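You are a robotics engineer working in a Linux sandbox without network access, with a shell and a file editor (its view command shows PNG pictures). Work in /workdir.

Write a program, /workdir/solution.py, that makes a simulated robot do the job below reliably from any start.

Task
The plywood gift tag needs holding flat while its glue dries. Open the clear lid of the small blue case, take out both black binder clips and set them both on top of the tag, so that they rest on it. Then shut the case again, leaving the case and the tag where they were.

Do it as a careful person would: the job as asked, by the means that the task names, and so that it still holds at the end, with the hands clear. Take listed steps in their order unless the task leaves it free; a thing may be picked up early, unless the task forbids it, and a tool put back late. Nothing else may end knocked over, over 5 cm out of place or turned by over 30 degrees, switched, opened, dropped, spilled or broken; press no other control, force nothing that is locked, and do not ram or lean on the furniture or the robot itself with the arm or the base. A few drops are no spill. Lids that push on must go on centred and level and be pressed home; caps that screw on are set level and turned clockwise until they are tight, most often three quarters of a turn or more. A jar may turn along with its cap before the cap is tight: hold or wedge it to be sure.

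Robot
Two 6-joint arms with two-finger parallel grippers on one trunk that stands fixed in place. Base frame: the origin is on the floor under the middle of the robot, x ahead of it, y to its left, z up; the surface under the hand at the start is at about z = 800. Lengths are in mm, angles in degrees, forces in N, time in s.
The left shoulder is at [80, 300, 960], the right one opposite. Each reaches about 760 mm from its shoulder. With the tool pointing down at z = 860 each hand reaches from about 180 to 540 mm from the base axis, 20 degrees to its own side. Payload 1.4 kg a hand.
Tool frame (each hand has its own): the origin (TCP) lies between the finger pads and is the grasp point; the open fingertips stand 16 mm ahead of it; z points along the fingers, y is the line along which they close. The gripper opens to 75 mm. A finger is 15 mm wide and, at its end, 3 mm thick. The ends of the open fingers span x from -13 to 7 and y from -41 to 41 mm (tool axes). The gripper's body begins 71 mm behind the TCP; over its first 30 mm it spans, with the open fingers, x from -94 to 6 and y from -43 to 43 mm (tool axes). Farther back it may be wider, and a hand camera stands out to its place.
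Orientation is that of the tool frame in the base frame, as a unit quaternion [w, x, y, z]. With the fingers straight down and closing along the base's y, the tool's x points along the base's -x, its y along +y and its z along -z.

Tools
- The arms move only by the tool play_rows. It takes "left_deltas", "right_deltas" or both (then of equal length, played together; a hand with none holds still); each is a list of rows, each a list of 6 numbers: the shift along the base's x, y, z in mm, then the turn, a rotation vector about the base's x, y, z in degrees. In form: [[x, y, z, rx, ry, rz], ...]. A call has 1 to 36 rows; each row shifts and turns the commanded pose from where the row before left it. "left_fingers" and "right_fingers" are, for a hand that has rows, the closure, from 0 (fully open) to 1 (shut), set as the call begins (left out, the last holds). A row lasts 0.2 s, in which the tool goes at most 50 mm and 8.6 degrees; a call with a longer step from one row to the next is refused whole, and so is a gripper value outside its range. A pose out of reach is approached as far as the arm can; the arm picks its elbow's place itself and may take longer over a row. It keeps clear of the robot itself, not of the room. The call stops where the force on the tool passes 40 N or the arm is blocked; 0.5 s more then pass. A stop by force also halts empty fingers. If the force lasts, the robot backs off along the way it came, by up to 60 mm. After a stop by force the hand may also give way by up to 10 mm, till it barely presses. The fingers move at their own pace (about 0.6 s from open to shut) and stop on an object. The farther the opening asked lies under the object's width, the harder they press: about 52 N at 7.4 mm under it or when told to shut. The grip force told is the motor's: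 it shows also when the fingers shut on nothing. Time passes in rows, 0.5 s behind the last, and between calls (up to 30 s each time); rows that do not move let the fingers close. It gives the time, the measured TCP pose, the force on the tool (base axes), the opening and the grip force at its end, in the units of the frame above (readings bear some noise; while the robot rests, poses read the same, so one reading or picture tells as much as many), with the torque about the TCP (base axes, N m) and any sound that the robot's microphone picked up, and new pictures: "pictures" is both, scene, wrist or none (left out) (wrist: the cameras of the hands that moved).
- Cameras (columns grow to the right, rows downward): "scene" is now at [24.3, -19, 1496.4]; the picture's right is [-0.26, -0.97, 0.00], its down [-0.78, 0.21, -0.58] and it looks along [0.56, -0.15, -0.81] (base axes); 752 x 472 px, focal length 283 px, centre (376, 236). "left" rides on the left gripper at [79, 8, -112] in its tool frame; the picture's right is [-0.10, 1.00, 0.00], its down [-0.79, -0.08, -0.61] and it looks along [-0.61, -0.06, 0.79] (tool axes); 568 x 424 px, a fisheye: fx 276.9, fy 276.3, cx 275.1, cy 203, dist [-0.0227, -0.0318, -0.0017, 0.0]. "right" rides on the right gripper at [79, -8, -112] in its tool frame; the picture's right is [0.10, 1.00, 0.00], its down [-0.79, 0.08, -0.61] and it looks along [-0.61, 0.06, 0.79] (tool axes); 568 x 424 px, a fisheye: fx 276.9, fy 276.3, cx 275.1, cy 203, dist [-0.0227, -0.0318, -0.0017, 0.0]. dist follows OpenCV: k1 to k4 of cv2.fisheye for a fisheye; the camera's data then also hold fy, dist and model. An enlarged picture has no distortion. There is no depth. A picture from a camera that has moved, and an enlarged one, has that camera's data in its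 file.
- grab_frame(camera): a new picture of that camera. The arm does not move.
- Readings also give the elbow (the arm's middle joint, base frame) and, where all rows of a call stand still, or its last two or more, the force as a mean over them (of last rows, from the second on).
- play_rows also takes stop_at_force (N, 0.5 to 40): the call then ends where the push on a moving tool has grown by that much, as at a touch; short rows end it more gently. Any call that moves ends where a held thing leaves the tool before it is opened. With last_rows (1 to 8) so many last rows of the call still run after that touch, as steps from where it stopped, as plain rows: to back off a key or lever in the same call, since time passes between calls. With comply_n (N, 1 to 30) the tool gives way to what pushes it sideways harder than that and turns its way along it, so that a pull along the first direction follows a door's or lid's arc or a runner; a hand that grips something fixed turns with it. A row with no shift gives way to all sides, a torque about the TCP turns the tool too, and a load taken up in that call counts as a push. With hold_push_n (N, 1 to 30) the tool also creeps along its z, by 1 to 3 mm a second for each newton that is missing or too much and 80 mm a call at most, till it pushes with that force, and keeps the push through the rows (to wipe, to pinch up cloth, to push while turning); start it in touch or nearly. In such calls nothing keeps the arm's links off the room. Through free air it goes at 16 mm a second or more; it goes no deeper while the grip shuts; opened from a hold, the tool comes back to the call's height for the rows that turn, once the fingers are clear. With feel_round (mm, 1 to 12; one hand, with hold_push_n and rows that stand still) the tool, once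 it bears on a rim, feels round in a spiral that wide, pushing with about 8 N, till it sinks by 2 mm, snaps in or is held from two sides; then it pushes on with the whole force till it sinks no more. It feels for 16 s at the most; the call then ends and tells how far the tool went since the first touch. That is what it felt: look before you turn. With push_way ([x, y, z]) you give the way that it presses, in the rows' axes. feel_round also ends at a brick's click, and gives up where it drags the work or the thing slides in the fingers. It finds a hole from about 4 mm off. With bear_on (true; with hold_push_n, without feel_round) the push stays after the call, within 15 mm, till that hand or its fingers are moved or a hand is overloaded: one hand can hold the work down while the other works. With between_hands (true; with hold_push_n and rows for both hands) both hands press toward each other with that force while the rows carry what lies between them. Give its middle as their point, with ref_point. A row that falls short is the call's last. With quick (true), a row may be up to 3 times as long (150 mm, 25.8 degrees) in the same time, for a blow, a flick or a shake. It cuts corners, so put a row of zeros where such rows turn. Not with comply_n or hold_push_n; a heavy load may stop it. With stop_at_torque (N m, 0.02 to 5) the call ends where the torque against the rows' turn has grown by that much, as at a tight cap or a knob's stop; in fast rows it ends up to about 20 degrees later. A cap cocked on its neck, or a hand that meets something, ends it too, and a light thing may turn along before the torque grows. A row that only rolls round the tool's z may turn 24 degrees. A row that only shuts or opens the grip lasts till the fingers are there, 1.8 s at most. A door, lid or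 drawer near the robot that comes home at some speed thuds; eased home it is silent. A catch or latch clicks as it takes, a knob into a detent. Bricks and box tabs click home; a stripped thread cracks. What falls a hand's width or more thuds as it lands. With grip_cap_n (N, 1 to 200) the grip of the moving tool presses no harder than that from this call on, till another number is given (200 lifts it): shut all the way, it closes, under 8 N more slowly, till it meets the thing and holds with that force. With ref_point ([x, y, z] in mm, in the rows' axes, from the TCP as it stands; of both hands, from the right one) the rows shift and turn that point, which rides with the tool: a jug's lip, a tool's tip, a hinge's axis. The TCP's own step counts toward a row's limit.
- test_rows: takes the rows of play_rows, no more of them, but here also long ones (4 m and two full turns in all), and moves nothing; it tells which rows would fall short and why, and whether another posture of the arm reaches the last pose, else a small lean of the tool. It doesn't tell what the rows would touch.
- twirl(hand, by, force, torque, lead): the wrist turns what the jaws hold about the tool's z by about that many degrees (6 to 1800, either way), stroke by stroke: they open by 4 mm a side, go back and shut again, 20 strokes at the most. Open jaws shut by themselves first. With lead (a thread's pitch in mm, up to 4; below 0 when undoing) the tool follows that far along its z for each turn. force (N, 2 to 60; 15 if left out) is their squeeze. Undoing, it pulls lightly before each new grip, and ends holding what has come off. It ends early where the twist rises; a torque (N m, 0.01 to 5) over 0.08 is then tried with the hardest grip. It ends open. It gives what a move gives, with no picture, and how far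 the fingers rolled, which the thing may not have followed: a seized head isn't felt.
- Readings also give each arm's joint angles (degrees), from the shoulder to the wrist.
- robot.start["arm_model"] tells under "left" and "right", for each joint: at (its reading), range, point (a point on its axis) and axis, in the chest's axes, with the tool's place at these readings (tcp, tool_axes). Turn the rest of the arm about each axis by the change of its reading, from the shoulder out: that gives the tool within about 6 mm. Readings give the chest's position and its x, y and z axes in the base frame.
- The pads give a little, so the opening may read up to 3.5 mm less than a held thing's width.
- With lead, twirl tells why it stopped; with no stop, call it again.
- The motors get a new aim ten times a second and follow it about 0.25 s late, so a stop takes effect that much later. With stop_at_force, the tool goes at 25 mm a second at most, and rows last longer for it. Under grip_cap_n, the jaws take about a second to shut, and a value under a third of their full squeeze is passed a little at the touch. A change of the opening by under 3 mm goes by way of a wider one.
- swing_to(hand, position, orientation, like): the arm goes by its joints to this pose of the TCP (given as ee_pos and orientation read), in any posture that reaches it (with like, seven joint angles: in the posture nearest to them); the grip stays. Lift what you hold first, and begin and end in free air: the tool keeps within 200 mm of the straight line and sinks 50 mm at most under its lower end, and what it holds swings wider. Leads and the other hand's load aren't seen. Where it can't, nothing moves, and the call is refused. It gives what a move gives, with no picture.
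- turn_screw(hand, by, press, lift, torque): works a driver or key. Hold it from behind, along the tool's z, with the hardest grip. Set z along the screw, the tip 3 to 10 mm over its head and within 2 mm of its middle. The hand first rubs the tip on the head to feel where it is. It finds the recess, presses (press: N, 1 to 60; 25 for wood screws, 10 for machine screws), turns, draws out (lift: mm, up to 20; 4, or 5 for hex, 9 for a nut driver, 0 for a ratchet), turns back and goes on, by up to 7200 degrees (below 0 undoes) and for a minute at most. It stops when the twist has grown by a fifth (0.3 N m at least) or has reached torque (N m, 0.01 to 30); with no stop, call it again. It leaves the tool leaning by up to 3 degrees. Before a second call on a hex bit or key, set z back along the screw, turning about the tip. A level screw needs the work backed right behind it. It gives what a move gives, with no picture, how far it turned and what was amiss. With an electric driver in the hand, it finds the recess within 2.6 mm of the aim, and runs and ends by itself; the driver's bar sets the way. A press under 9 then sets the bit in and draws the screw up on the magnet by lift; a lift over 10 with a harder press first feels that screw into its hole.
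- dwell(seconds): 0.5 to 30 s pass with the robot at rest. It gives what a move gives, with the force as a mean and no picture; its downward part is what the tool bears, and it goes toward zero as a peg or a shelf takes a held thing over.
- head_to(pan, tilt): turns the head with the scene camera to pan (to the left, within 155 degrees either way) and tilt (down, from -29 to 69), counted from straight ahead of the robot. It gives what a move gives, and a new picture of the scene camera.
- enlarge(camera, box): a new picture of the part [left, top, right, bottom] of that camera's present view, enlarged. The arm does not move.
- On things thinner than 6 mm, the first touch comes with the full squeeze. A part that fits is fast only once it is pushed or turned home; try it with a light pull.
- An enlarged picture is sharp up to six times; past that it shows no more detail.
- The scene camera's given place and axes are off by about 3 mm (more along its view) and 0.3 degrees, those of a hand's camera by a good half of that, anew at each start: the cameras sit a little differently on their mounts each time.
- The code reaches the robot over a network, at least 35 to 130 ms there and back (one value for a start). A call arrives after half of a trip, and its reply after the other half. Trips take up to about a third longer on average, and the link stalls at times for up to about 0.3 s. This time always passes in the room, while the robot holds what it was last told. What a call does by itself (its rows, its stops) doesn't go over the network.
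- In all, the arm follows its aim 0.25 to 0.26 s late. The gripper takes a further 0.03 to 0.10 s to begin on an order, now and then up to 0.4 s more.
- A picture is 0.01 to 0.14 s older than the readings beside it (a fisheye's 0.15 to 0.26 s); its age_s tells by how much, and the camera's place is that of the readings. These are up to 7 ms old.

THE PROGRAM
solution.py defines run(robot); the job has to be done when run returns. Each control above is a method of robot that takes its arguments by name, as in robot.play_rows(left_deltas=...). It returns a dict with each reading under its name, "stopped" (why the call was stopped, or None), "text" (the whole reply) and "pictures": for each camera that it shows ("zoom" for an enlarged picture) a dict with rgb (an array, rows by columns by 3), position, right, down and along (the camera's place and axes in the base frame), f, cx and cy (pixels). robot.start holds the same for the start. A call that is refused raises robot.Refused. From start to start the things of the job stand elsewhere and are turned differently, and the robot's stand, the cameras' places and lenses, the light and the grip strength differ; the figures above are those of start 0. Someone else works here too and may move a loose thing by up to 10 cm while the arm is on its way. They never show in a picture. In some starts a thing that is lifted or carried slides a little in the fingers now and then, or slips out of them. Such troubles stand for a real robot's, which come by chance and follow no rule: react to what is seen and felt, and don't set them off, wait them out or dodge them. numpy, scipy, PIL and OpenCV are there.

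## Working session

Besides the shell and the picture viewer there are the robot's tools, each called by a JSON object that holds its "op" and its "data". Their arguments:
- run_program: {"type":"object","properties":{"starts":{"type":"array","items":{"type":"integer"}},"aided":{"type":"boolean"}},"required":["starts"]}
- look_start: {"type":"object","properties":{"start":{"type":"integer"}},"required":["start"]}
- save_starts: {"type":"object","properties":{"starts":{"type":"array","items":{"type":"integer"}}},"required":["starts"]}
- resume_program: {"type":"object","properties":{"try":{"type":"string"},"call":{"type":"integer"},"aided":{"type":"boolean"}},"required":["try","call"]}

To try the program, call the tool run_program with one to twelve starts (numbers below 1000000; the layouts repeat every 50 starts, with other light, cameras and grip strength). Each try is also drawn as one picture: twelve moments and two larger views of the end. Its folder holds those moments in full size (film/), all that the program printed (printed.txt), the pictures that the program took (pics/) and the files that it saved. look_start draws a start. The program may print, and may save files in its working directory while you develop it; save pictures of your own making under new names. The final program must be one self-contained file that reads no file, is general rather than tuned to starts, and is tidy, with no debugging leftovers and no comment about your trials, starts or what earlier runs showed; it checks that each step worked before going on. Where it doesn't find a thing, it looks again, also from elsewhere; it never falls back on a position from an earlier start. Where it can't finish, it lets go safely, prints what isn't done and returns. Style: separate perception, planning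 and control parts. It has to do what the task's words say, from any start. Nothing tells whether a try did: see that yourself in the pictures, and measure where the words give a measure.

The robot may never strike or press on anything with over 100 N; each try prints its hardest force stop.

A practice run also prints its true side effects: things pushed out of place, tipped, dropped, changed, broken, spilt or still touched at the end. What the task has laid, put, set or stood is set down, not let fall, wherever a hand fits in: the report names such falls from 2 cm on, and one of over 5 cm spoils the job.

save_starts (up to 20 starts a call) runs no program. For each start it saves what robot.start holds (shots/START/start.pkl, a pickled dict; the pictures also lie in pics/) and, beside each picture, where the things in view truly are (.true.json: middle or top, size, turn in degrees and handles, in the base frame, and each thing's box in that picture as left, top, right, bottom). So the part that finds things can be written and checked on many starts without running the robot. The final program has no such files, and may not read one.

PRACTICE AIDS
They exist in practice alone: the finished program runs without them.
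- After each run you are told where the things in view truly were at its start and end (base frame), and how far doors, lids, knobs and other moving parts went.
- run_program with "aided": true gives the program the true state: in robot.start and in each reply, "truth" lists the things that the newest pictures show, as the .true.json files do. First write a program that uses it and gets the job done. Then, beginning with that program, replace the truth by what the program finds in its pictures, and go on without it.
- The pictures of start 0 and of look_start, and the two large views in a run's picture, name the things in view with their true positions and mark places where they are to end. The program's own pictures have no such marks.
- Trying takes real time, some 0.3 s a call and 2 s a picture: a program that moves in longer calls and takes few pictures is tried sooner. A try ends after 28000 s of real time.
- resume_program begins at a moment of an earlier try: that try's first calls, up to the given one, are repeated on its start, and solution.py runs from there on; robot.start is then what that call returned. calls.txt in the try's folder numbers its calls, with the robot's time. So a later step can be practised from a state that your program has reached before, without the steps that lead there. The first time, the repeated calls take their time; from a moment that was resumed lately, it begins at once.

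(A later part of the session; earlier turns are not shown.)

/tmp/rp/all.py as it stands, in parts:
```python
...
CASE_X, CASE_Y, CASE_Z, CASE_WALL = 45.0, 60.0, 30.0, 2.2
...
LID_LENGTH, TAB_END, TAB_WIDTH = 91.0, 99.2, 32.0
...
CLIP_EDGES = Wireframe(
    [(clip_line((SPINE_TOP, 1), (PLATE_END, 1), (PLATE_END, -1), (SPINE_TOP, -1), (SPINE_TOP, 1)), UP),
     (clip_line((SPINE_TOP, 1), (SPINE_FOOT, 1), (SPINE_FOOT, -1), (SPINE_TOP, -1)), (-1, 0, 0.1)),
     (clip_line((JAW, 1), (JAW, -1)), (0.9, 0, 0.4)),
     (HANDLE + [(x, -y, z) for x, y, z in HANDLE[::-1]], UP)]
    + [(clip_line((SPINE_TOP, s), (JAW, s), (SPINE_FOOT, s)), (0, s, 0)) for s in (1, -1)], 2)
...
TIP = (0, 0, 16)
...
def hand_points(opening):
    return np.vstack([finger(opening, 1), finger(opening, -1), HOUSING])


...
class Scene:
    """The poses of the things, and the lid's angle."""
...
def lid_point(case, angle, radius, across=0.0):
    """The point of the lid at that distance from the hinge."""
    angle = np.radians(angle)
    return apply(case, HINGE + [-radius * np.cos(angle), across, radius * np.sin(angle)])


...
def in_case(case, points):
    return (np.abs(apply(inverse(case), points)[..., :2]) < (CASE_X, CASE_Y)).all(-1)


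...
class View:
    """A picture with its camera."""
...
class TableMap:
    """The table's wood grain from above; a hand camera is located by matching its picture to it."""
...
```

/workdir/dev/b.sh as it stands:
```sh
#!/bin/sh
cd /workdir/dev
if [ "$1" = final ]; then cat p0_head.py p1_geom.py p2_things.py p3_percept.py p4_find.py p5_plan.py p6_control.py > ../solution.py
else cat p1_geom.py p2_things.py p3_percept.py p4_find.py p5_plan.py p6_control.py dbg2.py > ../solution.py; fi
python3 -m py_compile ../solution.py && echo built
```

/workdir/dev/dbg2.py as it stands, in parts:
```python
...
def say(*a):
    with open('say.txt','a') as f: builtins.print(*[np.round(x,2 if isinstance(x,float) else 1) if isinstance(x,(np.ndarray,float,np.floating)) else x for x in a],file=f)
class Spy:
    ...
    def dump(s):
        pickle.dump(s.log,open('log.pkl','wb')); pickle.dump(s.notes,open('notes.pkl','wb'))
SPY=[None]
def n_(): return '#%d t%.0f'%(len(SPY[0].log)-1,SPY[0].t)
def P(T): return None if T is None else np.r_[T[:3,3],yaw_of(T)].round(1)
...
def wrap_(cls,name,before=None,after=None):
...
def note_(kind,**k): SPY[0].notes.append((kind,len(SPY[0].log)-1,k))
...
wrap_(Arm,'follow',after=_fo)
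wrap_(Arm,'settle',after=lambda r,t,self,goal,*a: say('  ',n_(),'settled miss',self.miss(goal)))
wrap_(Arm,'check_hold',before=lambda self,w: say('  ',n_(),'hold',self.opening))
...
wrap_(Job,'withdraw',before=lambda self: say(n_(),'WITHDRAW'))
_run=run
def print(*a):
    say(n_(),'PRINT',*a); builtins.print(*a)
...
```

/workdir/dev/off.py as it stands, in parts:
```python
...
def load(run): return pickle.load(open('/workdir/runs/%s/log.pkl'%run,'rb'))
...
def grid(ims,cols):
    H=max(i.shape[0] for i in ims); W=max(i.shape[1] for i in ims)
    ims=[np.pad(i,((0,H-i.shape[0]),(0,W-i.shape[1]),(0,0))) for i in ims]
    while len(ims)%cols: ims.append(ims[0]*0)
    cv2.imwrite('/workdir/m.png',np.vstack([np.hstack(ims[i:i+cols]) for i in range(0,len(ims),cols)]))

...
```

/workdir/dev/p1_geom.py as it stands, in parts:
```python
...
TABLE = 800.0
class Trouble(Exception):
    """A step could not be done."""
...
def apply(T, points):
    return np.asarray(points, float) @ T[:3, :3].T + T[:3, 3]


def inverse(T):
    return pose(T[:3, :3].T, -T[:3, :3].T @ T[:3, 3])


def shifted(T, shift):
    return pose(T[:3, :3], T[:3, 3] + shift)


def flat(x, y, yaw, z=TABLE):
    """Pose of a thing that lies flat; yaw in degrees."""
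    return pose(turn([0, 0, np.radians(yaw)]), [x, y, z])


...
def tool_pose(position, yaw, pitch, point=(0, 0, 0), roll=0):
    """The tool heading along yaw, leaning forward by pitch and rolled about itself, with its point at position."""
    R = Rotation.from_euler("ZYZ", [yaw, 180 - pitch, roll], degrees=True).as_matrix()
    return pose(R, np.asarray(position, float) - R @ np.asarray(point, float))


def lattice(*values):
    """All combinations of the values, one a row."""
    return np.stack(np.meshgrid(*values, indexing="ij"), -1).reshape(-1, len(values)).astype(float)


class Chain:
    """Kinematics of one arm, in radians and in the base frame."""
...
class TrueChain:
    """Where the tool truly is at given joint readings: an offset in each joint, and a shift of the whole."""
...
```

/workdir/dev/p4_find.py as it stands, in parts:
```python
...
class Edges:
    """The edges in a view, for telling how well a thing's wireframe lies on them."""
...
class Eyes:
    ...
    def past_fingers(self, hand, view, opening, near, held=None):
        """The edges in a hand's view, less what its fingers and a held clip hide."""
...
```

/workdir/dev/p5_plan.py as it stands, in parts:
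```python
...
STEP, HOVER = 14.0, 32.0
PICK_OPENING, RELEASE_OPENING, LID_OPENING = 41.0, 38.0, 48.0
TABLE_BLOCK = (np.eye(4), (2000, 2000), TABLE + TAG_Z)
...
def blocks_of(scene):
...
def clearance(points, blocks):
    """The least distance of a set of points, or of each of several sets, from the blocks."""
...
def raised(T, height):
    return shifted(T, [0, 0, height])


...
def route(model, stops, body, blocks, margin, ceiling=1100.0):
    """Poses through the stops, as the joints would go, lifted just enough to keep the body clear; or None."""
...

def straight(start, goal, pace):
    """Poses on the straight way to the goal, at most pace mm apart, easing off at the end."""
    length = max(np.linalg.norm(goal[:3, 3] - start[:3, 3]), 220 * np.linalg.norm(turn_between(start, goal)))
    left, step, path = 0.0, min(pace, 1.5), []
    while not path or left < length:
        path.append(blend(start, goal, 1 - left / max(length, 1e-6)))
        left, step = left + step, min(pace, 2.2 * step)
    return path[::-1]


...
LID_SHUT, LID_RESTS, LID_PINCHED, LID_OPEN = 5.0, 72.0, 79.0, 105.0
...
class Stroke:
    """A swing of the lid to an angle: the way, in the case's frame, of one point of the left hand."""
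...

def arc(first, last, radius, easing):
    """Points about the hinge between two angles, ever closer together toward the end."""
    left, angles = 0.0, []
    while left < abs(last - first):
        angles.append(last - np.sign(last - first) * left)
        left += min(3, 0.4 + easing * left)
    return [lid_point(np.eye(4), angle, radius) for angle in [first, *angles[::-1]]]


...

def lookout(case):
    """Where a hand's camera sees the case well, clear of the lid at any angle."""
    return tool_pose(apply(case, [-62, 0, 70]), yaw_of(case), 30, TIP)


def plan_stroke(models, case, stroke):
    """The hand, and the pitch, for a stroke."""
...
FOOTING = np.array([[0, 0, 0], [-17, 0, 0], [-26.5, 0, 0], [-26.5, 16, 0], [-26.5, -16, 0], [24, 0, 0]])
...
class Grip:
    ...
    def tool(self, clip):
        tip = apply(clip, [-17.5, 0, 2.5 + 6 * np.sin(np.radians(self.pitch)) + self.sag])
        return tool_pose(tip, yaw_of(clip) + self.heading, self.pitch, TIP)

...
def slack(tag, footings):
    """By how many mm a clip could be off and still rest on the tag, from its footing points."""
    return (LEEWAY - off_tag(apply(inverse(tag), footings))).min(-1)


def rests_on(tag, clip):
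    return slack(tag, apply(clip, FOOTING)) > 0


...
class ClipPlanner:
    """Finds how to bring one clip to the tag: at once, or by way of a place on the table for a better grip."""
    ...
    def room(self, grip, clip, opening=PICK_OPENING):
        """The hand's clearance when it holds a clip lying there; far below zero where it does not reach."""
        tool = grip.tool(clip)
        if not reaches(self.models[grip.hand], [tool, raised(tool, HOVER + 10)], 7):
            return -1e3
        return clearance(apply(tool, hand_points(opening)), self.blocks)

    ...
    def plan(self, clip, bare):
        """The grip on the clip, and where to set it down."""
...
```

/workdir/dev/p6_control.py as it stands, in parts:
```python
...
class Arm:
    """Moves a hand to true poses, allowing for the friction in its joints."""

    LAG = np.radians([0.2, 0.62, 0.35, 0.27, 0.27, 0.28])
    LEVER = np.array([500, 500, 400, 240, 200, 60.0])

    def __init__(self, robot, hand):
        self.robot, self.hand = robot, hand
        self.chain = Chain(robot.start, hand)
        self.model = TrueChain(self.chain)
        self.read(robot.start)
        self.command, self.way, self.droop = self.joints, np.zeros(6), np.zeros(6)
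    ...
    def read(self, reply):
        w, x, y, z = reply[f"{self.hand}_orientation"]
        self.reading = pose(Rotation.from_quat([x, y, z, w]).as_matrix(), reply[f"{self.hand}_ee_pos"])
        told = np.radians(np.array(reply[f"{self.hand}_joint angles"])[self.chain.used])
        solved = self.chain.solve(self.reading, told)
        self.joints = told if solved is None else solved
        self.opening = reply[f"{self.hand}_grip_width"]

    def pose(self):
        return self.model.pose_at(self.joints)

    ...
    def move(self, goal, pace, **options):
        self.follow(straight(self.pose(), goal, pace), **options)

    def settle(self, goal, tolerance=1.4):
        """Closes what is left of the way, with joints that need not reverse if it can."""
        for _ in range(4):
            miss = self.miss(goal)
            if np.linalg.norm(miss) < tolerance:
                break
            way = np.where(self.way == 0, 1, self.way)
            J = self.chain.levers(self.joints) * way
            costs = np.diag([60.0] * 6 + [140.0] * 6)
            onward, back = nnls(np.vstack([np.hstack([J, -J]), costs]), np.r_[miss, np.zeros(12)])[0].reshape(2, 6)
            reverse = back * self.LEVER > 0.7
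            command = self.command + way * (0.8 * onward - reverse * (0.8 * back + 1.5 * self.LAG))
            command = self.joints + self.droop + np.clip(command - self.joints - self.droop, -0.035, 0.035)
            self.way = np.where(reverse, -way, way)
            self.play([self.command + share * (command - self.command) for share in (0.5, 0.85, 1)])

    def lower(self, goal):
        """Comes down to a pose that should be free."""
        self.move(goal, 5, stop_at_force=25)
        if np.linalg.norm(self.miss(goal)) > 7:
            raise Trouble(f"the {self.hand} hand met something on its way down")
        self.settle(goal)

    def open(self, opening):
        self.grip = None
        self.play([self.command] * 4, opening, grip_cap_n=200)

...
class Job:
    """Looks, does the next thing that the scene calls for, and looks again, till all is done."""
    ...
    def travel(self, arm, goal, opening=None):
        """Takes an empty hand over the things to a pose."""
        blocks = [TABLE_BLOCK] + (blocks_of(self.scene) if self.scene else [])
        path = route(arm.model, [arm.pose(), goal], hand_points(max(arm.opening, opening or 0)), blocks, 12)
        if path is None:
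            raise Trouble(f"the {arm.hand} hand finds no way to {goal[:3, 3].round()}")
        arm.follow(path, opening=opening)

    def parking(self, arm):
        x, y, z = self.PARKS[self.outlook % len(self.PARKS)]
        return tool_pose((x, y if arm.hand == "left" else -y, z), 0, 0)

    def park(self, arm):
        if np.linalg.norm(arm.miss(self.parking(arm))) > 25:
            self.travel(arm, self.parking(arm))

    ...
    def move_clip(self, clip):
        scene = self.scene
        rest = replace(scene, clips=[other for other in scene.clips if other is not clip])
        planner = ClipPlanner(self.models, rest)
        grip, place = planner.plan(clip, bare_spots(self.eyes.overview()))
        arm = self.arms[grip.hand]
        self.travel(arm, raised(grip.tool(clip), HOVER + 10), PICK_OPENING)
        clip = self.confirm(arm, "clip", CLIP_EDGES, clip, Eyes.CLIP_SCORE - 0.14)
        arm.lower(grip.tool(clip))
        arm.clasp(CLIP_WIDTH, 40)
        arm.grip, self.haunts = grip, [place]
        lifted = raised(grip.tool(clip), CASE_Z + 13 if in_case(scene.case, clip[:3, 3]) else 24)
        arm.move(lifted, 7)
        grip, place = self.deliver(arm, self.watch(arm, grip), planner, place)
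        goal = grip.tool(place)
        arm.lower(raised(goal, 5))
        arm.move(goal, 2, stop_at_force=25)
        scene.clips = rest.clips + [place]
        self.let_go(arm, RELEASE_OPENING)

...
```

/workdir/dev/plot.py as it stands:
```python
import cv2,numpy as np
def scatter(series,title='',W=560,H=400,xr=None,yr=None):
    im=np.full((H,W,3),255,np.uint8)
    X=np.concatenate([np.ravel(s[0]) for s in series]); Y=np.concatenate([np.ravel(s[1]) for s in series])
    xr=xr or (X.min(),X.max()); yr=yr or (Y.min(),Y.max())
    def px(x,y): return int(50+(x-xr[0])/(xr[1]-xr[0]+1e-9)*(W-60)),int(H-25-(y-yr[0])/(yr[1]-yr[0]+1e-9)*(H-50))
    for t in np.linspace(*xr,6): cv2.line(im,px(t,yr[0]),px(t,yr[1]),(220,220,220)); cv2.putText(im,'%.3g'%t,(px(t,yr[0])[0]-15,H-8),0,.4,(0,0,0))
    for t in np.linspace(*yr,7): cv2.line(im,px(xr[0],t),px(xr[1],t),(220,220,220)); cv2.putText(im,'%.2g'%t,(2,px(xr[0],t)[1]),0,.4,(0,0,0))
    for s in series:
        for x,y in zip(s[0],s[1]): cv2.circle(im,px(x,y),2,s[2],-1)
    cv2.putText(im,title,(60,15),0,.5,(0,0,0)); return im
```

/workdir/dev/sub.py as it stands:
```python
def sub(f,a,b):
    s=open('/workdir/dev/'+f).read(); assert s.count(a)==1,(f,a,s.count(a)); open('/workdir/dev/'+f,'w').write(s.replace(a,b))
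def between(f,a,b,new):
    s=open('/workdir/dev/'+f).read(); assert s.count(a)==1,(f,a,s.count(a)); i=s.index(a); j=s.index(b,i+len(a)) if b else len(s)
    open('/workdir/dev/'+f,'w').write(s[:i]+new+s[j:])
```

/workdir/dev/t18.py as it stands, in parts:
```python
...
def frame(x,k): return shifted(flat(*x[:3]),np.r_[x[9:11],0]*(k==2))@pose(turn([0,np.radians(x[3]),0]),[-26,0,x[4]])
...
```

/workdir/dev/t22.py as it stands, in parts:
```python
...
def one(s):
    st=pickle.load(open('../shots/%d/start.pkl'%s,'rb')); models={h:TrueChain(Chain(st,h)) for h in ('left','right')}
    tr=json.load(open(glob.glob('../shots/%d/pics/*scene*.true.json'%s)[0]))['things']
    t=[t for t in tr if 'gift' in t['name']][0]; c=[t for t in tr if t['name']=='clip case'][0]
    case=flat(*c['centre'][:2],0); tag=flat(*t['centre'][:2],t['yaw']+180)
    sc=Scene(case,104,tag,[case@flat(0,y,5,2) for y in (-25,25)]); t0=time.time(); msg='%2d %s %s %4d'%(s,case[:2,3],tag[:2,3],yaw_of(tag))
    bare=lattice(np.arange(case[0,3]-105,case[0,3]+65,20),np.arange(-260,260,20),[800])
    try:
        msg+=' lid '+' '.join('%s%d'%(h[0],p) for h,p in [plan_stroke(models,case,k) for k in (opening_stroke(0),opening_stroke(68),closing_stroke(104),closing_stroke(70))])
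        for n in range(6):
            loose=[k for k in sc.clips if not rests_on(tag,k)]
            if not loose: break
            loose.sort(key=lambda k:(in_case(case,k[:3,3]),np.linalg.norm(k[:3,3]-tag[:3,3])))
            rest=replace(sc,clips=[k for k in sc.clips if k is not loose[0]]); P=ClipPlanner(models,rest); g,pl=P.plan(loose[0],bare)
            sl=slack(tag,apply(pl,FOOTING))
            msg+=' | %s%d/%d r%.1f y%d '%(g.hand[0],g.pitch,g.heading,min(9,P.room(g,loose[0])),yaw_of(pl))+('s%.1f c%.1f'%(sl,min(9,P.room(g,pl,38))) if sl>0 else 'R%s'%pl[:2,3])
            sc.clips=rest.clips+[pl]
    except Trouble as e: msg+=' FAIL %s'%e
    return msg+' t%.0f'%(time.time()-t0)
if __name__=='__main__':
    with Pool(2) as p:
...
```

```bash
cd /workdir/dev; cat > t32.py <<'E'
exec(open('off.py').read())
np.set_printoptions(precision=1,suppress=True,linewidth=220,floatmode='fixed',sign=' ')
run,h,a,b=sys.argv[1:5]
log=load(run); c=np.array(log[0][2][h+'_ee_pos'])
for i,(n,k,r) in enumerate(log):
    if n=='play_rows' and h+'_deltas' in k: c=c+np.array(k[h+'_deltas'])[:,:3].sum(0)
    if int(a)<=i<=int(b) and h+'_ee_pos' in r:
        print(i,n[:5],'t%.1f'%r['time'],np.array(r[h+'_ee_pos']),'c-p',c-r[h+'_ee_pos'],np.array(r[h+'_joint angles'])[[0,1,3,4,5,6]],np.array(r[h+'_force']), np.array(k[h+'_deltas'])[:,2].round(1) if h+'_deltas' in k and len(k[h+'_deltas'])<11 else '')
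E
python3 t32.py 017_start7 right 26 82; ls ../runs | head -30
```

```text
26 play_ t57.8 [ 468.5   13.7  858.7] c-p [ 1.3  1.1 -3.7] [  38.1   57.8   45.5   63.7  100.5   35.1] [-6.1 -5.2 -1.2] 
28 play_ t61.3 [ 468.5   17.0  817.8] c-p [-2.2  0.7 -5.8] [ 38.2  58.1  54.4  53.3  99.2  32.3] [-1.3 -0.8  1.5] [ -0.1   2.5  -5.0  -5.0  -5.0 -15.7  -5.0  -5.0  -3.3  -1.5]
29 play_ t63.7 [ 468.7   17.4  817.9] c-p [-2.4  0.3 -5.9] [ 38.2  58.0  54.5  53.0  99.1  32.2] [-0.5 -0.9  1.5] [ 0.0  0.0  0.0  0.0  0.0  0.0  0.0  0.0]
30 play_ t65.8 [ 470.9   16.1  858.8] c-p [  0.7   0.9  10.3] [ 37.9  57.3  46.4  61.9  99.1  31.9] [-0.7 -1.4 -2.6] [ 17.4   7.0   7.0   7.0   7.0   7.0   3.3   1.5]
32 play_ t69.5 [ 481.4 -116.2  841.7] c-p [ 2.1  0.6  7.1] [ 22.1  42.1  77.9  45.9  79.1 -26.5] [ 5.4  2.7 -0.4] 
35 play_ t72.2 [ 482.1 -117.1  826.5] c-p [-0.0 -1.6 -6.9] [ 21.9  43.3  79.5  43.2  79.0 -26.8] [-0.6  0.5  0.7] [-14.6  -4.9  -4.9  -3.3  -1.5]
36 play_ t73.3 [ 482.6 -117.7  823.3] c-p [ 0.2 -1.5 -5.2] [ 21.8  43.7  79.4  43.0  79.0 -26.8] [-1.6  0.3  0.2] [-0.8 -0.5 -0.2]
37 play_ t74.5 [ 483.5 -118.7  822.3] c-p [ 1.7  0.3  3.8] [ 21.6  43.7  79.9  42.4  78.8 -27.2] [-0.3  1.5 -0.1] [ 4.0  2.8  1.2]
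38 play_ t75.7 [ 483.4 -118.7  822.4] c-p [ 2.0  0.8  5.5] [ 21.6  43.7  79.9  42.4  78.8 -27.2] [ 1.0  1.0 -1.5] [ 0.9  0.6  0.3]
39 play_ t76.8 [ 483.2 -118.2  822.6] c-p [ 2.5  0.8  7.0] [ 21.6  43.6  79.9  42.4  78.4 -27.3] [ 2.9  1.4 -1.7] [ 0.9  0.6  0.3]
40 play_ t78.0 [ 485.4 -116.3  822.3] c-p [-0.4  0.6 -5.2] [ 21.8  43.7  79.8  41.7  79.0 -26.9] [-2.2 -1.6  0.9] [-11.1  -1.4]
41 play_ t79.6 [ 485.6 -116.7  822.3] c-p [-0.6  1.0 -5.2] [ 21.8  43.7  79.8  41.7  79.0 -27.0] [-1.8 -0.9  1.0] [ 0.0  0.0  0.0  0.0]
42 play_ t81.3 [ 485.0 -116.7  850.6] c-p [  2.0   1.6  10.0] [ 21.8  41.8  76.4  47.3  79.0 -27.0] [-0.3  0.3 -1.4] [ 17.7   7.0   7.0   7.0   3.3   1.5]
43 play_ t87.0 [ 362.3 -378.3  900.4] c-p [-2.1 -1.4  3.3] [-13.4  23.2  95.3  64.5  89.3 -10.6] [ 7.0 -1.8 -0.3] 
46 play_ t98.8 [ 468.7   65.7  859.4] c-p [-0.8 -0.7 -3.4] [  43.2   65.4   31.4   66.2  104.0   38.4] [ 5.3  4.9  1.7] 
48 play_ t102.5 [ 468.4   65.9  818.4] c-p [-1.0 -0.6 -6.7] [  43.4   64.1   43.3   55.4  104.5   39.4] [ 1.4  0.2  1.2] [  7.0  -5.0  -5.0  -5.0  -5.0  -5.0  -5.0 -16.4  -3.3  -1.5]
49 play_ t104.9 [ 469.3   65.8  817.1] c-p [-1.9 -0.5 -5.4] [  43.4   64.2   43.3   55.2  104.6   39.4] [-0.3  0.0  0.9] [ 0.0  0.0  0.0  0.0  0.0  0.0  0.0  0.0]
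50 play_ t107.1 [ 467.9   65.0  855.2] c-p [-0.4  2.4  2.4] [  43.4   65.5   32.1   65.8  104.6   39.4] [-2.5 -3.4 -1.8] [17.7  7.0 -4.5  7.0  6.9  7.0  3.3  1.5]
52 play_ t115.1 [ 516.7 -146.2  842.0] c-p [ 0.6 -0.4 -4.0] [ 16.5  42.5  77.9  40.1  78.2 -21.8] [-1.0  0.5  0.9] 
55 play_ t117.5 [ 517.1 -148.6  820.8] c-p [ 1.5 -1.1 -3.0] [ 16.2  44.4  79.6  36.8  78.6 -20.8] [-2.7 -0.1  1.5] [-5.4 -5.1 -4.9 -3.3 -1.5]
56 play_ t118.6 [ 520.6 -146.3  823.0] c-p [ 3.7  1.6  6.8] [ 16.4  44.3  79.4  36.2  78.6 -20.8] [ 1.9 -0.1 -0.3] [ 6.0  4.2  1.8]
57 play_ t119.8 [ 518.6 -147.2  822.2] c-p [ 0.1  0.9  4.6] [ 16.4  44.3  79.5  36.6  78.7 -20.8] [ 6.6  1.6 -0.7] [-1.5 -1.0 -0.4]
58 play_ t121.3 [ 519.3 -146.7  817.8] c-p [ 1.9  3.2 -1.1] [ 16.4  45.0  79.4  36.1  78.6 -20.8] [-4.4 -0.5  1.5] [-10.5   2.0  -1.5]
59 play_ t122.8 [ 522.7 -144.9  818.4] c-p [-1.5  1.4 -1.7] [ 16.5  44.9  79.5  35.2  78.6 -20.8] [ 1.3  0.0  1.1] [ 0.0  0.0  0.0  0.0]
60 play_ t124.6 [ 522.2 -144.1  846.0] c-p [  2.7   2.7  12.7] [ 16.5  42.7  76.8  40.0  78.6 -20.6] [ 0.2 -0.7 -1.8] [ 16.1   7.0   7.0   7.0   3.3   1.5]
61 play_ t130.2 [ 364.2 -378.6  899.1] c-p [-2.5 -1.7  4.7] [-13.4  23.5  95.2  64.1  89.4 -10.2] [ 3.8 -0.3  1.0] 
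64 play_ t138.1 [ 518.9 -152.4  862.4] c-p [ 1.8  2.7 -2.5] [ 16.6  45.8  66.7  52.4  80.6 -22.5] [-4.3 -1.7 -0.1] 
66 play_ t141.3 [ 518.7 -150.8  821.8] c-p [-3.3  1.3 -7.3] [ 16.6  48.1  72.0  44.7  80.3 -22.3] [-0.4 -0.7  1.5] [-5.8 -5.0 -5.0 -4.9 -5.0 -5.0 -5.0 -5.0 -3.3 -1.5]
67 play_ t142.4 [ 517.1 -151.0  819.1] c-p [-2.7  1.2 -6.5] [ 16.6  48.2  72.6  44.3  80.3 -21.8] [ 0.7 -0.5  1.8] [-0.9 -0.7 -0.3]
68 play_ t145.0 [ 516.9 -150.9  817.6] c-p [-2.5  1.1 -5.0] [ 16.6  48.3  72.7  44.1  80.3 -21.8] [ 0.2 -1.4  1.8] [ 0.0  0.0  0.0  0.0  0.0  0.0  0.0  0.0]
69 play_ t146.8 [ 516.2 -151.3  839.5] c-p [  3.3   1.4  11.3] [ 16.8  46.8  70.2  48.2  80.7 -21.8] [-3.8 -1.5 -2.0] [-0.5 20.0  7.0  6.9  3.3  1.5]
71 play_ t148.6 [ 522.3 -144.3  843.1] c-p [-0.6  2.9 -1.6] [ 17.0  49.5  64.4  52.9  77.5 -31.6] [-3.9 -3.0 -0.7] [-3.6 -8.5  1.4  1.4  0.0]
74 play_ t151.0 [ 520.3 -143.8  823.0] c-p [-0.9  2.0 -3.9] [ 17.2  50.6  67.2  49.2  77.9 -30.9] [ 4.1  2.2  0.9] [-7.6 -5.0 -4.9 -3.3 -1.5]
75 play_ t152.2 [ 520.9 -142.1  822.7] c-p [ 1.0  2.0  4.9] [ 17.4  50.5  67.4  48.8  77.9 -30.8] [ 1.6 -0.6 -0.6] [ 4.2  3.0  1.3]
76 play_ t153.3 [ 521.0 -142.0  822.7] c-p [ 1.2  1.9  6.3] [ 17.4  50.5  67.4  48.8  77.9 -30.8] [ 0.1  0.2 -1.4] [ 0.7  0.5  0.2]
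77 play_ t154.5 [ 521.0 -141.7  822.6] c-p [ 1.4  1.6  7.8] [ 17.5  50.4  67.7  48.4  78.0 -30.8] [ 4.9  0.2 -1.2] [ 0.7  0.5  0.2]
78 play_ t155.6 [ 520.6 -141.7  822.6] c-p [ 2.0  1.4  9.2] [ 17.5  50.4  67.7  48.6  78.0 -30.8] [ 1.0 -0.7 -0.9] [ 0.7  0.5  0.2]
79 play_ t156.9 [ 523.1 -142.1  822.1] c-p [ 0.6 -0.0 -4.4] [ 17.2  50.5  67.6  48.1  77.6 -30.9] [-2.1 -1.0  0.9] [-12.7  -1.4]
80 play_ t158.5 [ 522.8 -142.0  821.5] c-p [ 0.9 -0.1 -3.8] [ 17.3  50.6  67.5  48.1  77.6 -30.9] [-5.8 -1.6  0.4] [ 0.0  0.0  0.0  0.0]
81 play_ t160.2 [ 522.0 -142.3  849.3] c-p [  3.0   0.5  11.7] [ 17.2  48.8  64.4  53.1  77.6 -30.7] [-1.0 -0.2 -3.5] [ 17.5   7.0   7.0   7.0   3.3   1.5]
82 play_ t165.9 [ 363.4 -374.9  899.8] c-p [-2.9 -2.6  3.8] [-12.7  23.0  95.7  63.9  89.5 -10.3] [ 4.0 -0.4  0.0] 
003_start0
004_start0
004_start1
004_start7
005_start7
006_start0
007_start1
008_start1
009_start0
010_start0
010_start1
011_start0
011_start1
012_start0
013_start0
014_start0
015_start0
016_start1
016_start10
016_start3
016_start7
017_start1
017_start12
017_start3
017_start7
```

```bash
cd /workdir/dev; cat > t33.py <<'E'
exec(open('off.py').read())
from plot import scatter
rows=pickle.load(open('/tmp/rows.pkl','rb')); logs={}
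for r in rows:
    if r['run'] not in logs: logs[r['run']]=[{k:v for k,v in x[2].items() if k!='pictures'} for x in load(r['run'])]
    rep=logs[r['run']][r['i']]; F=np.array(rep[r['h']+'_force']); M=np.array(rep[r['h']+'_moment'])
    r['tau']=np.cross(r['axes'],r['T'][:3,3]-r['pts'])@F/1000+r['axes']@M
pickle.dump(rows,open('/tmp/rows.pkl','wb'))
ims=[]
for j in range(6):
    S=[]
    for h,w,c in (('left',1,(0,0,255)),('left',-1,(255,0,0)),('right',1,(0,160,255)),('right',-1,(0,160,0))):
        R=[r for r in rows if r['h']==h and r['way'][j]==w and abs(r['dq'][j])>np.radians(0.3)]
        S.append(([r['tau'][j] for r in R],[np.degrees(r['e'][j]) for r in R],c))
    ims.append(scatter(S,'joint %d: lag against torque'%j,yr=(-1.8,1.8)))
grid(ims,3)
E
python3 t33.py
```

```text
(no output)
```

View /workdir/m.png

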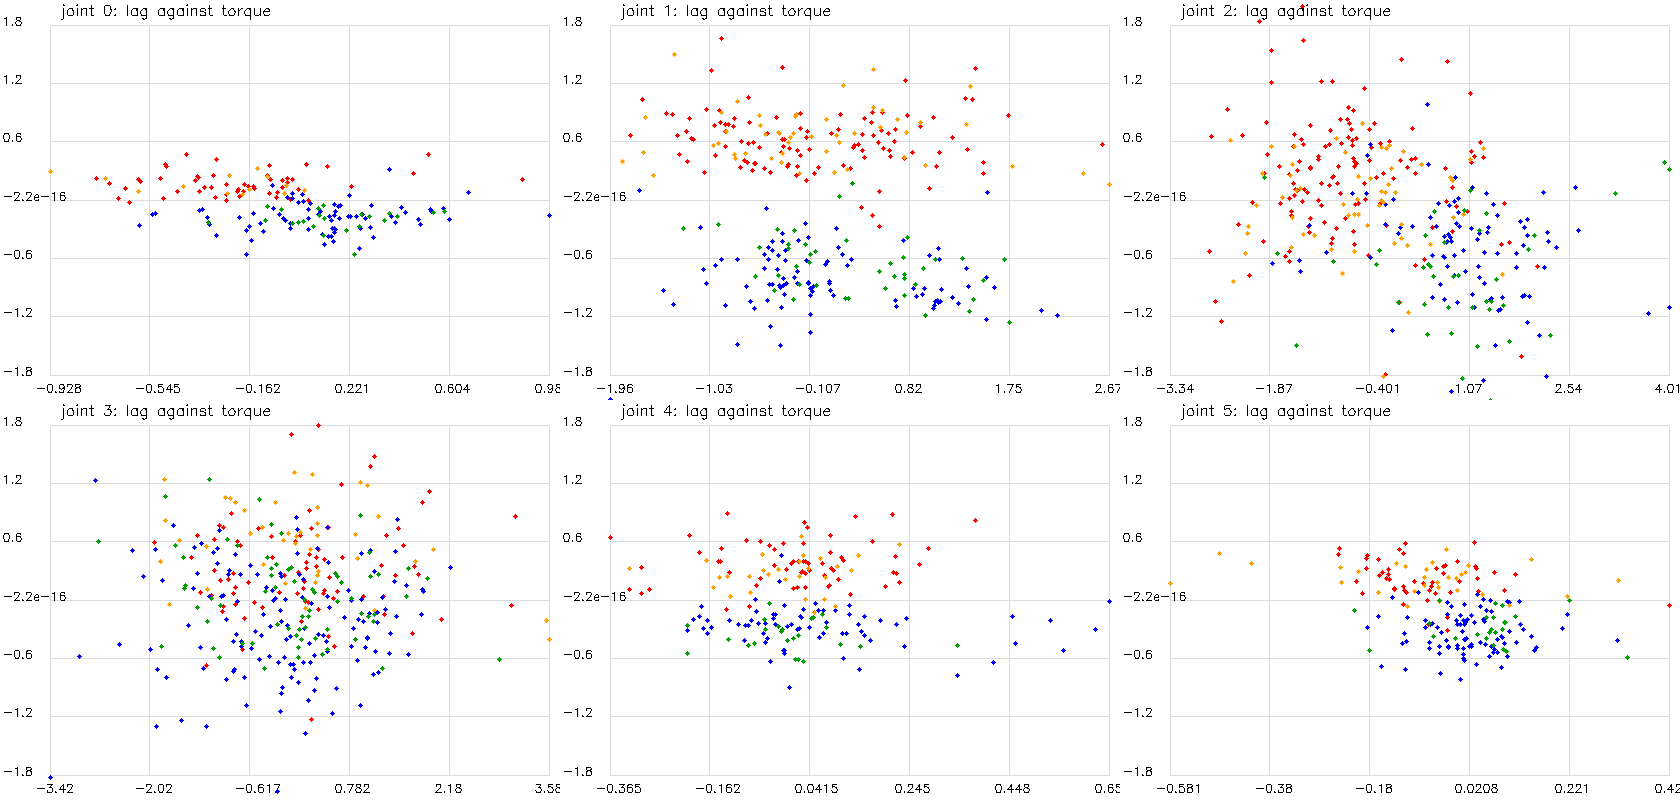

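```bash
cd /workdir/dev; cat > t34.py <<'E'
exec(open('off.py').read())
np.set_printoptions(precision=2)
rows=pickle.load(open('/tmp/rows.pkl','rb'))
seqs={}
for r in rows: seqs.setdefault((r['run'],r['h']),[]).append(r)
def errors(x,detail=False):
    LAG=np.radians(x[:6]); g,gs,keep,gm=x[6:10]; out=[]; kind=[]
    for key,R in seqs.items():
        off=np.zeros(6); mean=np.zeros(6); Tp=None
        for r in R:
            J=np.cross(r['axes'],r['T'][:3,3]-r['pts']).T
            d=0 if Tp is None else np.linalg.norm(r['T'][:3,3]-Tp); Tp=r['T'][:3,3]
            far=d>70
            if far: off=mean+keep*(off-mean)
            res=r['e']-LAG*r['way']-off
            if d>8:
                out.append(np.r_[J@res,30*r['axes'].T@res]); kind.append(far)
            off=off+(g if d>8 else gs)*res
            if d>8: mean=mean+gm*(off-mean)
    out=np.array(out); kind=np.array(kind)
    if detail:
        for k in (False,True): print('far' if k else 'near',(kind==k).sum(),'rms',np.sqrt((out[kind==k][:,:3]**2).mean(0)),'max',np.abs(out[kind==k][:,:3]).max(0))
    return out.ravel()
x0=np.r_[0.2,0.62,0.35,0.27,0.27,0.28,0,0,0,0]
errors(x0,True)
f=least_squares(errors,x0+np.r_[np.zeros(6),.3,.1,.3,.1],loss='soft_l1',f_scale=2); print(f.x); errors(f.x,True)
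E
python3 t34.py
```

```text
near 134 rms [1.13 1.12 3.52] max [ 3.27  3.45 12.51]
far 115 rms [1.29 1.14 2.12] max [4.51 3.37 6.82]
[ 0.14  0.71  0.42  0.24  0.23  0.19  0.16  0.16 -0.22  0.44]
near 134 rms [1.05 0.85 2.6 ] max [ 2.8   2.33 10.36]
far 115 rms [1.32 1.   1.94] max [3.9  2.83 6.15]
```

```bash
cd /workdir/dev; cat t26.py; python3 t26.py 017_start7; ls ../runs/017_start7/pics | tr '\n' ' '
```

```text
exec(open('/workdir/dev/off.py').read())
run=sys.argv[1]
L=load(run); ims=[]; last=L[0][2]; mounts={}
for i,(n,k,r) in enumerate(L):
    if 'left_grip_width' in r: last=r
    if n=='enlarge' and k['camera']!='scene':
        h=k['camera']; v=View(r['pictures']['zoom']); tool=reading(last,h)
        if h not in mounts: mounts[h]=camera_mount(v,tool,75); continue
        v.pose=pose(tool[:3,:3].T@v.pose[:3,:3],mounts[h][:3,3])
        im=bgr(v,1,0.6); wire(im,v,CLIP_EDGES,Grip(h,20,0).held()); cv2.putText(im,'#%d %s'%(i,h),(5,25),0,0.9,(0,255,0),2); ims.append(cv2.resize(im,None,fx=.7,fy=.7,interpolation=cv2.INTER_AREA))
print(ims[0].shape); grid(ims,4)
(398, 398, 3)
000_left.json 000_left.png 000_right.json 000_right.png 000_scene.json 000_scene.png 001_zoom.json 001_zoom.png 003_zoom.json 003_zoom.png 005_scene.json 005_scene.png 006_zoom.json 006_zoom.png 007_zoom.json 007_zoom.png 008_zoom.json 008_zoom.png 009_zoom.json 009_zoom.png 010_zoom.json 010_zoom.png 011_zoom.json 011_zoom.png 012_zoom.json 012_zoom.png 016_left.json 016_left.png 019_left.json 019_left.png 030_zoom.json 030_zoom.png 031_zoom.json 031_zoom.png 034_right.json 034_right.png 039_zoom.json 039_zoom.png 042_zoom.json 042_zoom.png 043_right.json 043_right.png 056_zoom.json 056_zoom.png 057_zoom.json 057_zoom.png 060_right.json 060_right.png 065_zoom.json 065_zoom.png 068_zoom.json 068_zoom.png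 069_right.json 069_right.png 079_zoom.json 079_zoom.png 080_zoom.json 080_zoom.png 083_right.json 083_right.png 089_zoom.json 089_zoom.png 091_zoom.json 091_zoom.png 092_right.json 092_right.png 104_zoom.json 104_zoom.png 106_left.json 106_left.png 109_left.json 109_left.png 118_zoom.json 118_zoom.png 121_left.json 121_left.png 123_left.json 123_left.png 132_zoom.json 132_zoom.png 
```

View /workdir/m.png

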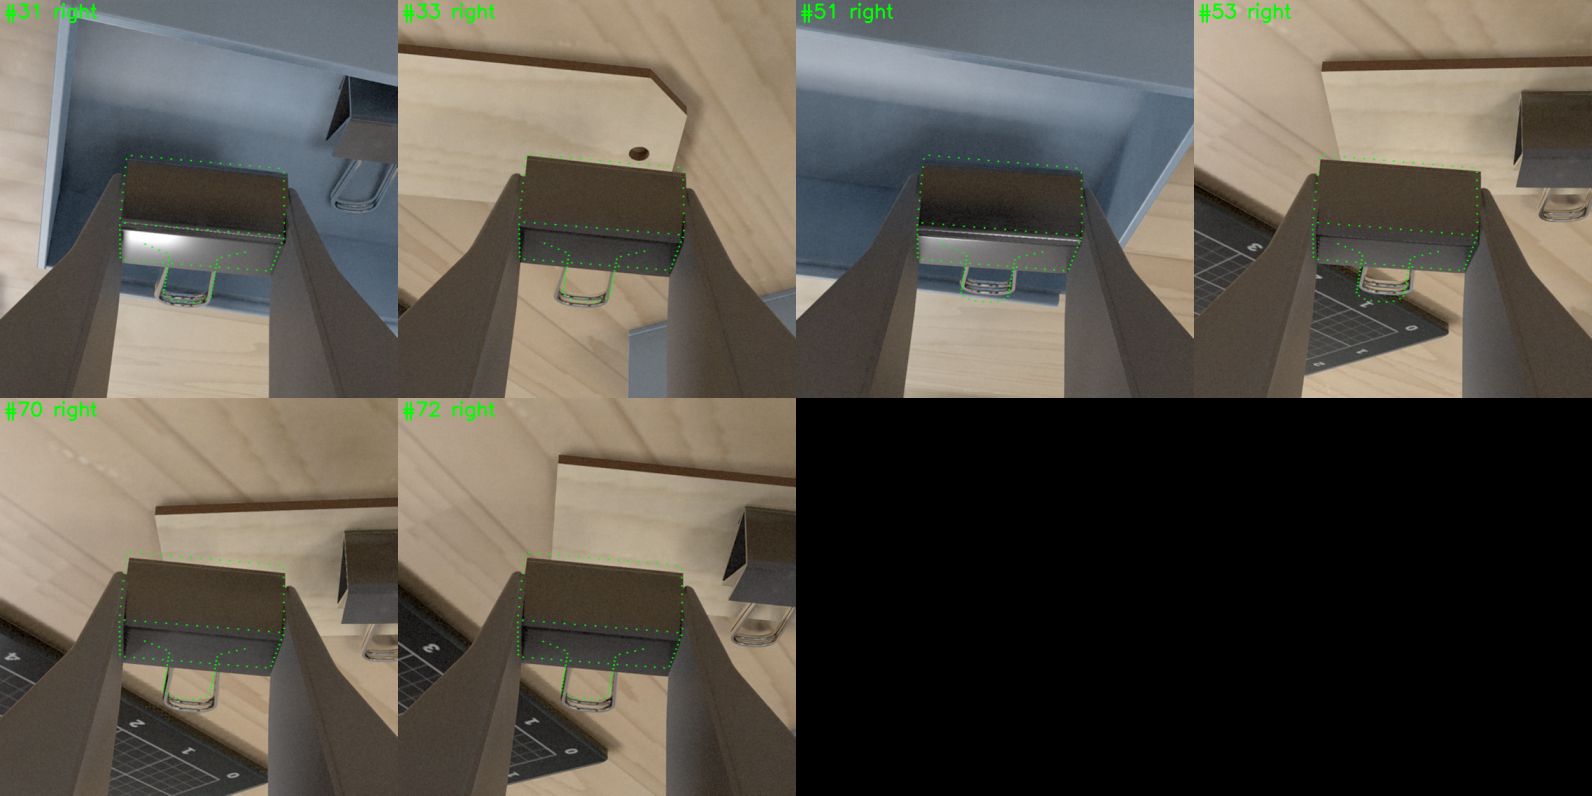

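```bash
cd /workdir/dev; rm -f p5_control.py; cat > e.py <<'E'
exec(open('sub.py').read())
between('p5_plan.py','def arc(first, last, radius, easing):','def lookout','''def sweep(first, last, easing):
    """Angles from the first to the last, ever closer together toward the end."""
    left, angles = 0.0, []
    while left < abs(last - first):
        angles.append(last - np.sign(last - first) * left)
        left += min(3, 0.4 + easing * left)
    return [first, *angles[::-1]]


def arc(angles, radii):
    """Points of the lid at these angles, in the case's frame."""
    return [lid_point(np.eye(4), angle, radius) for angle, radius in np.broadcast(angles, radii)]


def opening_stroke(lid):
    """The tab's edge rides on the finger without sliding, till the lid is steeper than the finger and meets its tip."""
    angles = np.array(sweep(0 if lid < LID_SHUT else lid - 15, LID_OPEN, 0.6))
    way = [edge + (6, 0, -3.5) for edge in arc(angles[angles < 30], TAB_END)]
    way += arc(angles[angles >= 30], np.interp(angles[angles >= 30], (45, 85), (TAB_END - 7, LID_LENGTH - 11)))
    way = [way[0] - (0, 0, depth) for depth in (8, 5.5, 3) if lid < LID_SHUT] + way
    return Stroke(LID_OPEN, way, (0, -LID_OPENING / 2, TIP[2]), (60, 55, 65, 70), (-28, 0, 16), roll=90)


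def closing_stroke(lid):
    if lid < LID_PINCHED:
        return Stroke(0, arc(sweep(lid, 0.5, 0.08), TAB_END + 0.3), (0, 0, 12.5), (30, 35, 40, 45, 50), pinch=True)
    return Stroke(LID_RESTS, arc(sweep(lid + 12, LID_RESTS, 0.6), LID_LENGTH), (6, 0, 2), tuple(range(20, 60, 5)))


''')
sub('p5_plan.py','''def straight(start, goal, pace):''','''def passage(model, start, goal, opening, blocks):
    """A way for an empty hand over the things, drawn back toward the robot at either end if need be; or None."""
    for margin in (12, 7, 3):
        for first, last in ((0, 0), (0, 45), (45, 0), (45, 45), (90, 90)):
            detour = [shifted(end, [-back, 0, 0]) for end, back in ((start, first), (goal, last)) if back]
            path = route(model, [start, *detour, goal], hand_points(opening), blocks + [TABLE_BLOCK], margin)
            if path:
                return path
    return None


def straight(start, goal, pace):''')
between('p6_control.py','        blocks = [TABLE_BLOCK] + (blocks_of','        if path is None:','''        blocks = blocks_of(self.scene) if self.scene else []
        path = passage(arm.model, arm.pose(), goal, max(arm.opening, opening or 0), blocks)
''')
between('p6_control.py','    def settle(self, goal','            way = np.where(self.way == 0','''    def settle(self, goal, play=0.0):
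        """Closes what is left of the way, but for so much play in height, with joints that need not reverse."""
        for _ in range(4):
            miss = self.miss(goal)
            miss[2] -= np.clip(miss[2], -play, play)
            if np.linalg.norm(miss) < 1.4:
                break
''')
between('p6_control.py','    def lower(self, goal):','    def open(self','''    def lower(self, goal, play=0.0):
        """Comes down to a pose that should be free."""
        self.move(goal, 5, stop_at_force=25)
        self.settle(goal, play)
        if np.linalg.norm(self.miss(goal)) > play + 5:
            raise Trouble(f"the {self.hand} hand met something on its way down")

''')
sub('p6_control.py','''        arm.lower(raised(goal, 5))
        arm.move(goal, 2, stop_at_force=25)
''','''        arm.lower(raised(goal, 7), 3)
        arm.move(goal, 2, stop_at_force=25)
        arm.settle(raised(goal, min(0, -arm.miss(goal)[2])), 0.5)
''')
sub('p6_control.py','''                if np.linalg.norm(arm.miss(self.parking(arm))) > 25:
                    self.let_go(arm, max(arm.opening, PICK_OPENING))''','''                if arm.opening < RELEASE_OPENING - 2 or arm.pose()[2, 3] < TABLE + CASE_Z + HOVER:
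                    self.let_go(arm, max(arm.opening, PICK_OPENING))''')
sub('p6_control.py','LAG = np.radians([0.2, 0.62, 0.35, 0.27, 0.27, 0.28])','LAG = np.radians([0.16, 0.7, 0.42, 0.25, 0.24, 0.22])')
sub('dbg2.py','_run=run\n','''JOB=[None]
wrap_(Job,'prepare',before=lambda self: JOB.__setitem__(0,self))
def peek(arm,tagname,place):
    e=JOB[0].eyes; view=View(SPY[0].grab_frame(camera=arm.hand)['pictures'][arm.hand])
    cam,n=TableMap_locate(e.table,view,arm.pose()@e.mounts[arm.hand]); tool=cam@inverse(e.mounts[arm.hand]); view.pose=cam
    found,score=Edges_fit(e.past_fingers(arm.hand,view,arm.opening,place[:3,3]),CLIP_EDGES,place,9)
    say('     PEEK',tagname,'n=%.0f'%n,'model',P(arm.pose()),'seen-model',tool[:3,3]-arm.pose()[:3,3],'clip',P(found),'%.2f'%score)
    note_('peek',camera=cam,found=found)
_letgo=Job.let_go
def let_go(self,arm,opening):
    if not (PEEK and arm.grip): return _letgo(self,arm,opening)
    place=self.scene.clips[-1]; say('     PEEK place',P(place))
    peek(arm,'before',place); arm.open(opening); peek(arm,'opened',place); arm.move(raised(arm.pose(),HOVER),7); peek(arm,'lifted',place)
Job.let_go=let_go
_run=run
''')
sub('dbg2.py','SPY=[None]\n','SPY=[None]; PEEK=True; TableMap_locate=TableMap.locate; Edges_fit=Edges.fit\n')
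sub('dbg2.py',"after=lambda r,t,self,goal,*a: say('  ',n_(),'settled miss'","after=lambda r,t,self,goal,*a: say('  ',n_(),'settled miss'")
E
python3 e.py; ./b.sh
cat > t35.py <<'E'
# offline: whole job's travels, with random joint faults
exec(open('off.py').read())
from multiprocessing import Pool
def one(s):
    rng=np.random.default_rng(s+SEED)
    st=pickle.load(open('../shots/%d/start.pkl'%s,'rb')); models={h:TrueChain(Chain(st,h)) for h in ('left','right')}
    for m in models.values(): m.fault=np.r_[np.radians(rng.normal(size=6)*[.4,.4,.6,2.5,2.5,2.5]),np.zeros(3)]
    tr=json.load(open(glob.glob('../shots/%d/pics/*scene*.true.json'%s)[0]))['things']
    t=[t for t in tr if 'gift' in t['name']][0]; c=[t for t in tr if t['name']=='clip case'][0]
    case=flat(c['centre'][0]+3,c['centre'][1],0); tag=flat(*t['centre'][:2],t['yaw']+180)
    sc=Scene(case,0,tag,[case@flat(0,y,5,2) for y in (-25,25)]); t0=time.time(); msg='%2d %s %s'%(s,case[:2,3],tag[:2,3])
    bare=lattice(np.arange(case[0,3]-105,case[0,3]+65,20),np.arange(-260,260,20),[800])
    def park(h): return tool_pose((360,380 if h=='left' else -380,900),0,0)
    def go(h,a,b,o):
        p=passage(models[h],a,b,o,blocks_of(sc))
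        if p is None: return 'X!'
        c=min(clearance(apply(T,hand_points(o)),blocks_of(sc)) for T in p)
        return '.' if c>11 else '(%d)'%c
    def stroke(k):
        h,p=plan_stroke(models,case,k); path=k.path(case,h,p)
        m=' %s%d'%(h[0],p)+go(h,park(h),lookout(case),48)+go(h,lookout(case),path[0],48); sc.lid=k.lid
        return m+go(h,raised(path[-1],HOVER),park(h),48)
    try:
        msg+=stroke(opening_stroke(0)); sc.lid=103
        for n in range(6):
            loose=[k for k in sc.clips if not rests_on(tag,k)]
            if not loose: break
            loose.sort(key=lambda k:(in_case(case,k[:3,3]),np.linalg.norm(k[:3,3]-tag[:3,3])))
            rest=replace(sc,clips=[k for k in sc.clips if k is not loose[0]]); P=ClipPlanner(models,rest); g,pl=P.plan(loose[0],bare)
            sl=slack(tag,apply(pl,FOOTING))
            msg+=' | %s%d/%d r%.0f '%(g.hand[0],g.pitch,g.heading,min(9,P.room(g,loose[0])))+('s%.0f'%sl if sl>0 else 'R')
            msg+=go(g.hand,park(g.hand),raised(g.tool(loose[0]),HOVER+10),41)
            sc.clips=rest.clips+[pl]
            msg+=go(g.hand,raised(g.tool(pl),HOVER),park(g.hand),38)
        msg+=stroke(closing_stroke(103))+stroke(closing_stroke(72))
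    except Trouble as e: msg+=' FAIL %s'%e
    return msg+' t%.0f'%(time.time()-t0)
SEED=int(sys.argv[1])
if __name__=='__main__':
    with Pool(2) as p:
        for m in p.imap(one,[int(a) for a in sys.argv[2:]] or range(35)): print(m.replace('.]',']').replace('. ',' ',2),flush=True)
E
python3 t35.py 0
```

```text
built
 0 [438 100] [ 443 -176] l60... | r20/0 r3 s7.. | r25/0 r5 s8.. l20... l30... t6
 1 [538 100] [ 460 -156] l60... | l20/0 r3 R.. | r20/0 r9 s7.. | l25/0 r5 s8.. l40... l30... t10
 2 [538 150] [ 452 -107] l60... | l20/0 r3 R.. | r20/0 r9 s7.. | l20/0 r7 s9.. l40... l30... t9
 3 [438 100] [479 -23] l60... | l20/0 r3 R.. | r25/0 r9 s4.(9) | l20/0 r7 s7.. l25... l30... t14
 4 [538 150] [ 531 -106] l60... | l20/0 r3 R.. | r20/0 r9 s7.. | l20/0 r7 R.. | r25/0 r9 s6.. l40... l30... t15
 5 [538  50] [472 -72] l60... | l25/0 r2 s7.. | l25/0 r5 s7.. l45... l35... t7
 6 [538 100] [416 -90] l60... | l20/0 r3 s4.. | l20/0 r7 s8.. l40... l30... t6
 7 [488  50] [ 511 -111] l60... | r20/0 r3 s7.. | r25/0 r5 s8.. l40... l30... t6
 8 [538 150] [485 -19] l60... | l20/0 r3 s4.. | l20/0 r7 s8.. l40... l30... t5
 9 [488  50] [ 440 -151] l60... | r20/0 r3 s7.. | l25/0 r5 s9.. l35... l30... t7
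10 [538  50] [ 582 -125] l60... | r25/0 r2 s6.. | l25/0 r5 R.. | r20/0 r9 s8.. l45... l35... t13
11 [438 100] [ 444 -195] l60... | r20/0 r3 s7.. | r25/0 r5 s8.. l25... l30... t6
12 [438 100] [ 354 -186] l60... | r20/0 r3 s7.. | r25/0 r5 s6.. l20... l30... t6
13 [538 150] [504  -4] l60... | l20/0 r3 s6.. | l20/0 r7 s8.. l40... l30... t5
14 [538 100] [ 472 -119] l60... | l20/0 r3 R.. | r20/0 r9 s7.. | l25/0 r5 s7.. l40... l30... t10
15 [488  50] [ 465 -182] l60... | r20/0 r3 s7.. | r25/0 r5 s7.. l35... l30... t6
16 [438 150] [ 413 -173] l60... | l20/0 r3 R.. | r20/0 r9 s7.. | l20/0 r7 R.. | r20/0 r9 s7.. l20... l30... t13
17 [488  50] [ 496 -114] l60... | r20/0 r3 s7.. | l25/0 r5 s8.. l35... l30... t7
18 [538 100] [ 470 -125] l60... | l20/0 r3 R.. | r20/0 r9 s7.. | l25/0 r5 s5.. l40... l30... t10
19 [538 100] [590 -53] l60... | l20/0 r3 R.. | r30/0 r9 s4.. | l20/0 r7 R.. | r25/0 r9 s7.. l40... l30... t19
20 [438 100] [364 -92] l60... | l20/0 r3 s7.. | l20/0 r7 s8.. l20... l30... t6
21 [538 100] [573 -59] l60... | l20/0 r3 R.. | r30/0 r9 s7.. | l20/0 r7 R.. | r20/0 r9 s9.. l40... l30... t19
22 [488 100] [523 -26] l60... | l20/0 r3 s7.(7) | l20/0 r7 s6.. l30... l30... t7
23 [538  50] [ 547 -241] l60... | r25/0 r2 s6.. | l25/0 r5 R.. | r20/0 r9 s9.. l45... l35... t12
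24 [538  50] [ 482 -211] l60... | r25/0 r2 s7.. | l25/0 r5 R.. | r20/0 r9 s7.. l45... l35... t10
25 [488 150] [361 -66] l60... | l20/0 r3 s7.. | l20/0 r7 s7.. l30... l30... t5
26 [488 150] [394 -70] l60... | l20/0 r3 s7.. | l20/0 r7 s6.. l30... l30... t5
27 [438 100] [367 -69] l60... | l20/0 r3 s7.. | l20/0 r7 s8.. l25... l30... t5
28 [488 100] [ 454 -189] l60... | l20/0 r3 R.. | r20/0 r9 s7.. | l20/0 r7 R.. | r20/0 r9 s7.. l30... l30... t14
29 [488 150] [ 392 -101] l60... | l20/0 r3 s7.. | l20/0 r7 s7.. l30... l30... t5
30 [538 150] [ 537 -167] l60... | l20/0 r3 R.. | r20/0 r9 s7.. | l20/0 r7 R.. | r20/0 r9 s8.. l40... l30... t16
31 [438 150] [376 -15] l60... | l20/0 r3 s7.. | l20/0 r7 s6.. l20... l30... t5
32 [488 100] [452 -32] l60... | l15/0 r3 s7.. | l20/0 r7 s8.. l30... l30... t6
33 [488 100] [ 544 -174] l60... | l20/0 r3 R.. | r20/0 r9 s7.. | l20/0 r7 R.. | r20/0 r9 s7.. l30... l30... t17
34 [438 100] [490 -46] l60... | r20/0 r3 s7.. | l20/0 r7 s6.. l20... l30... t6
```

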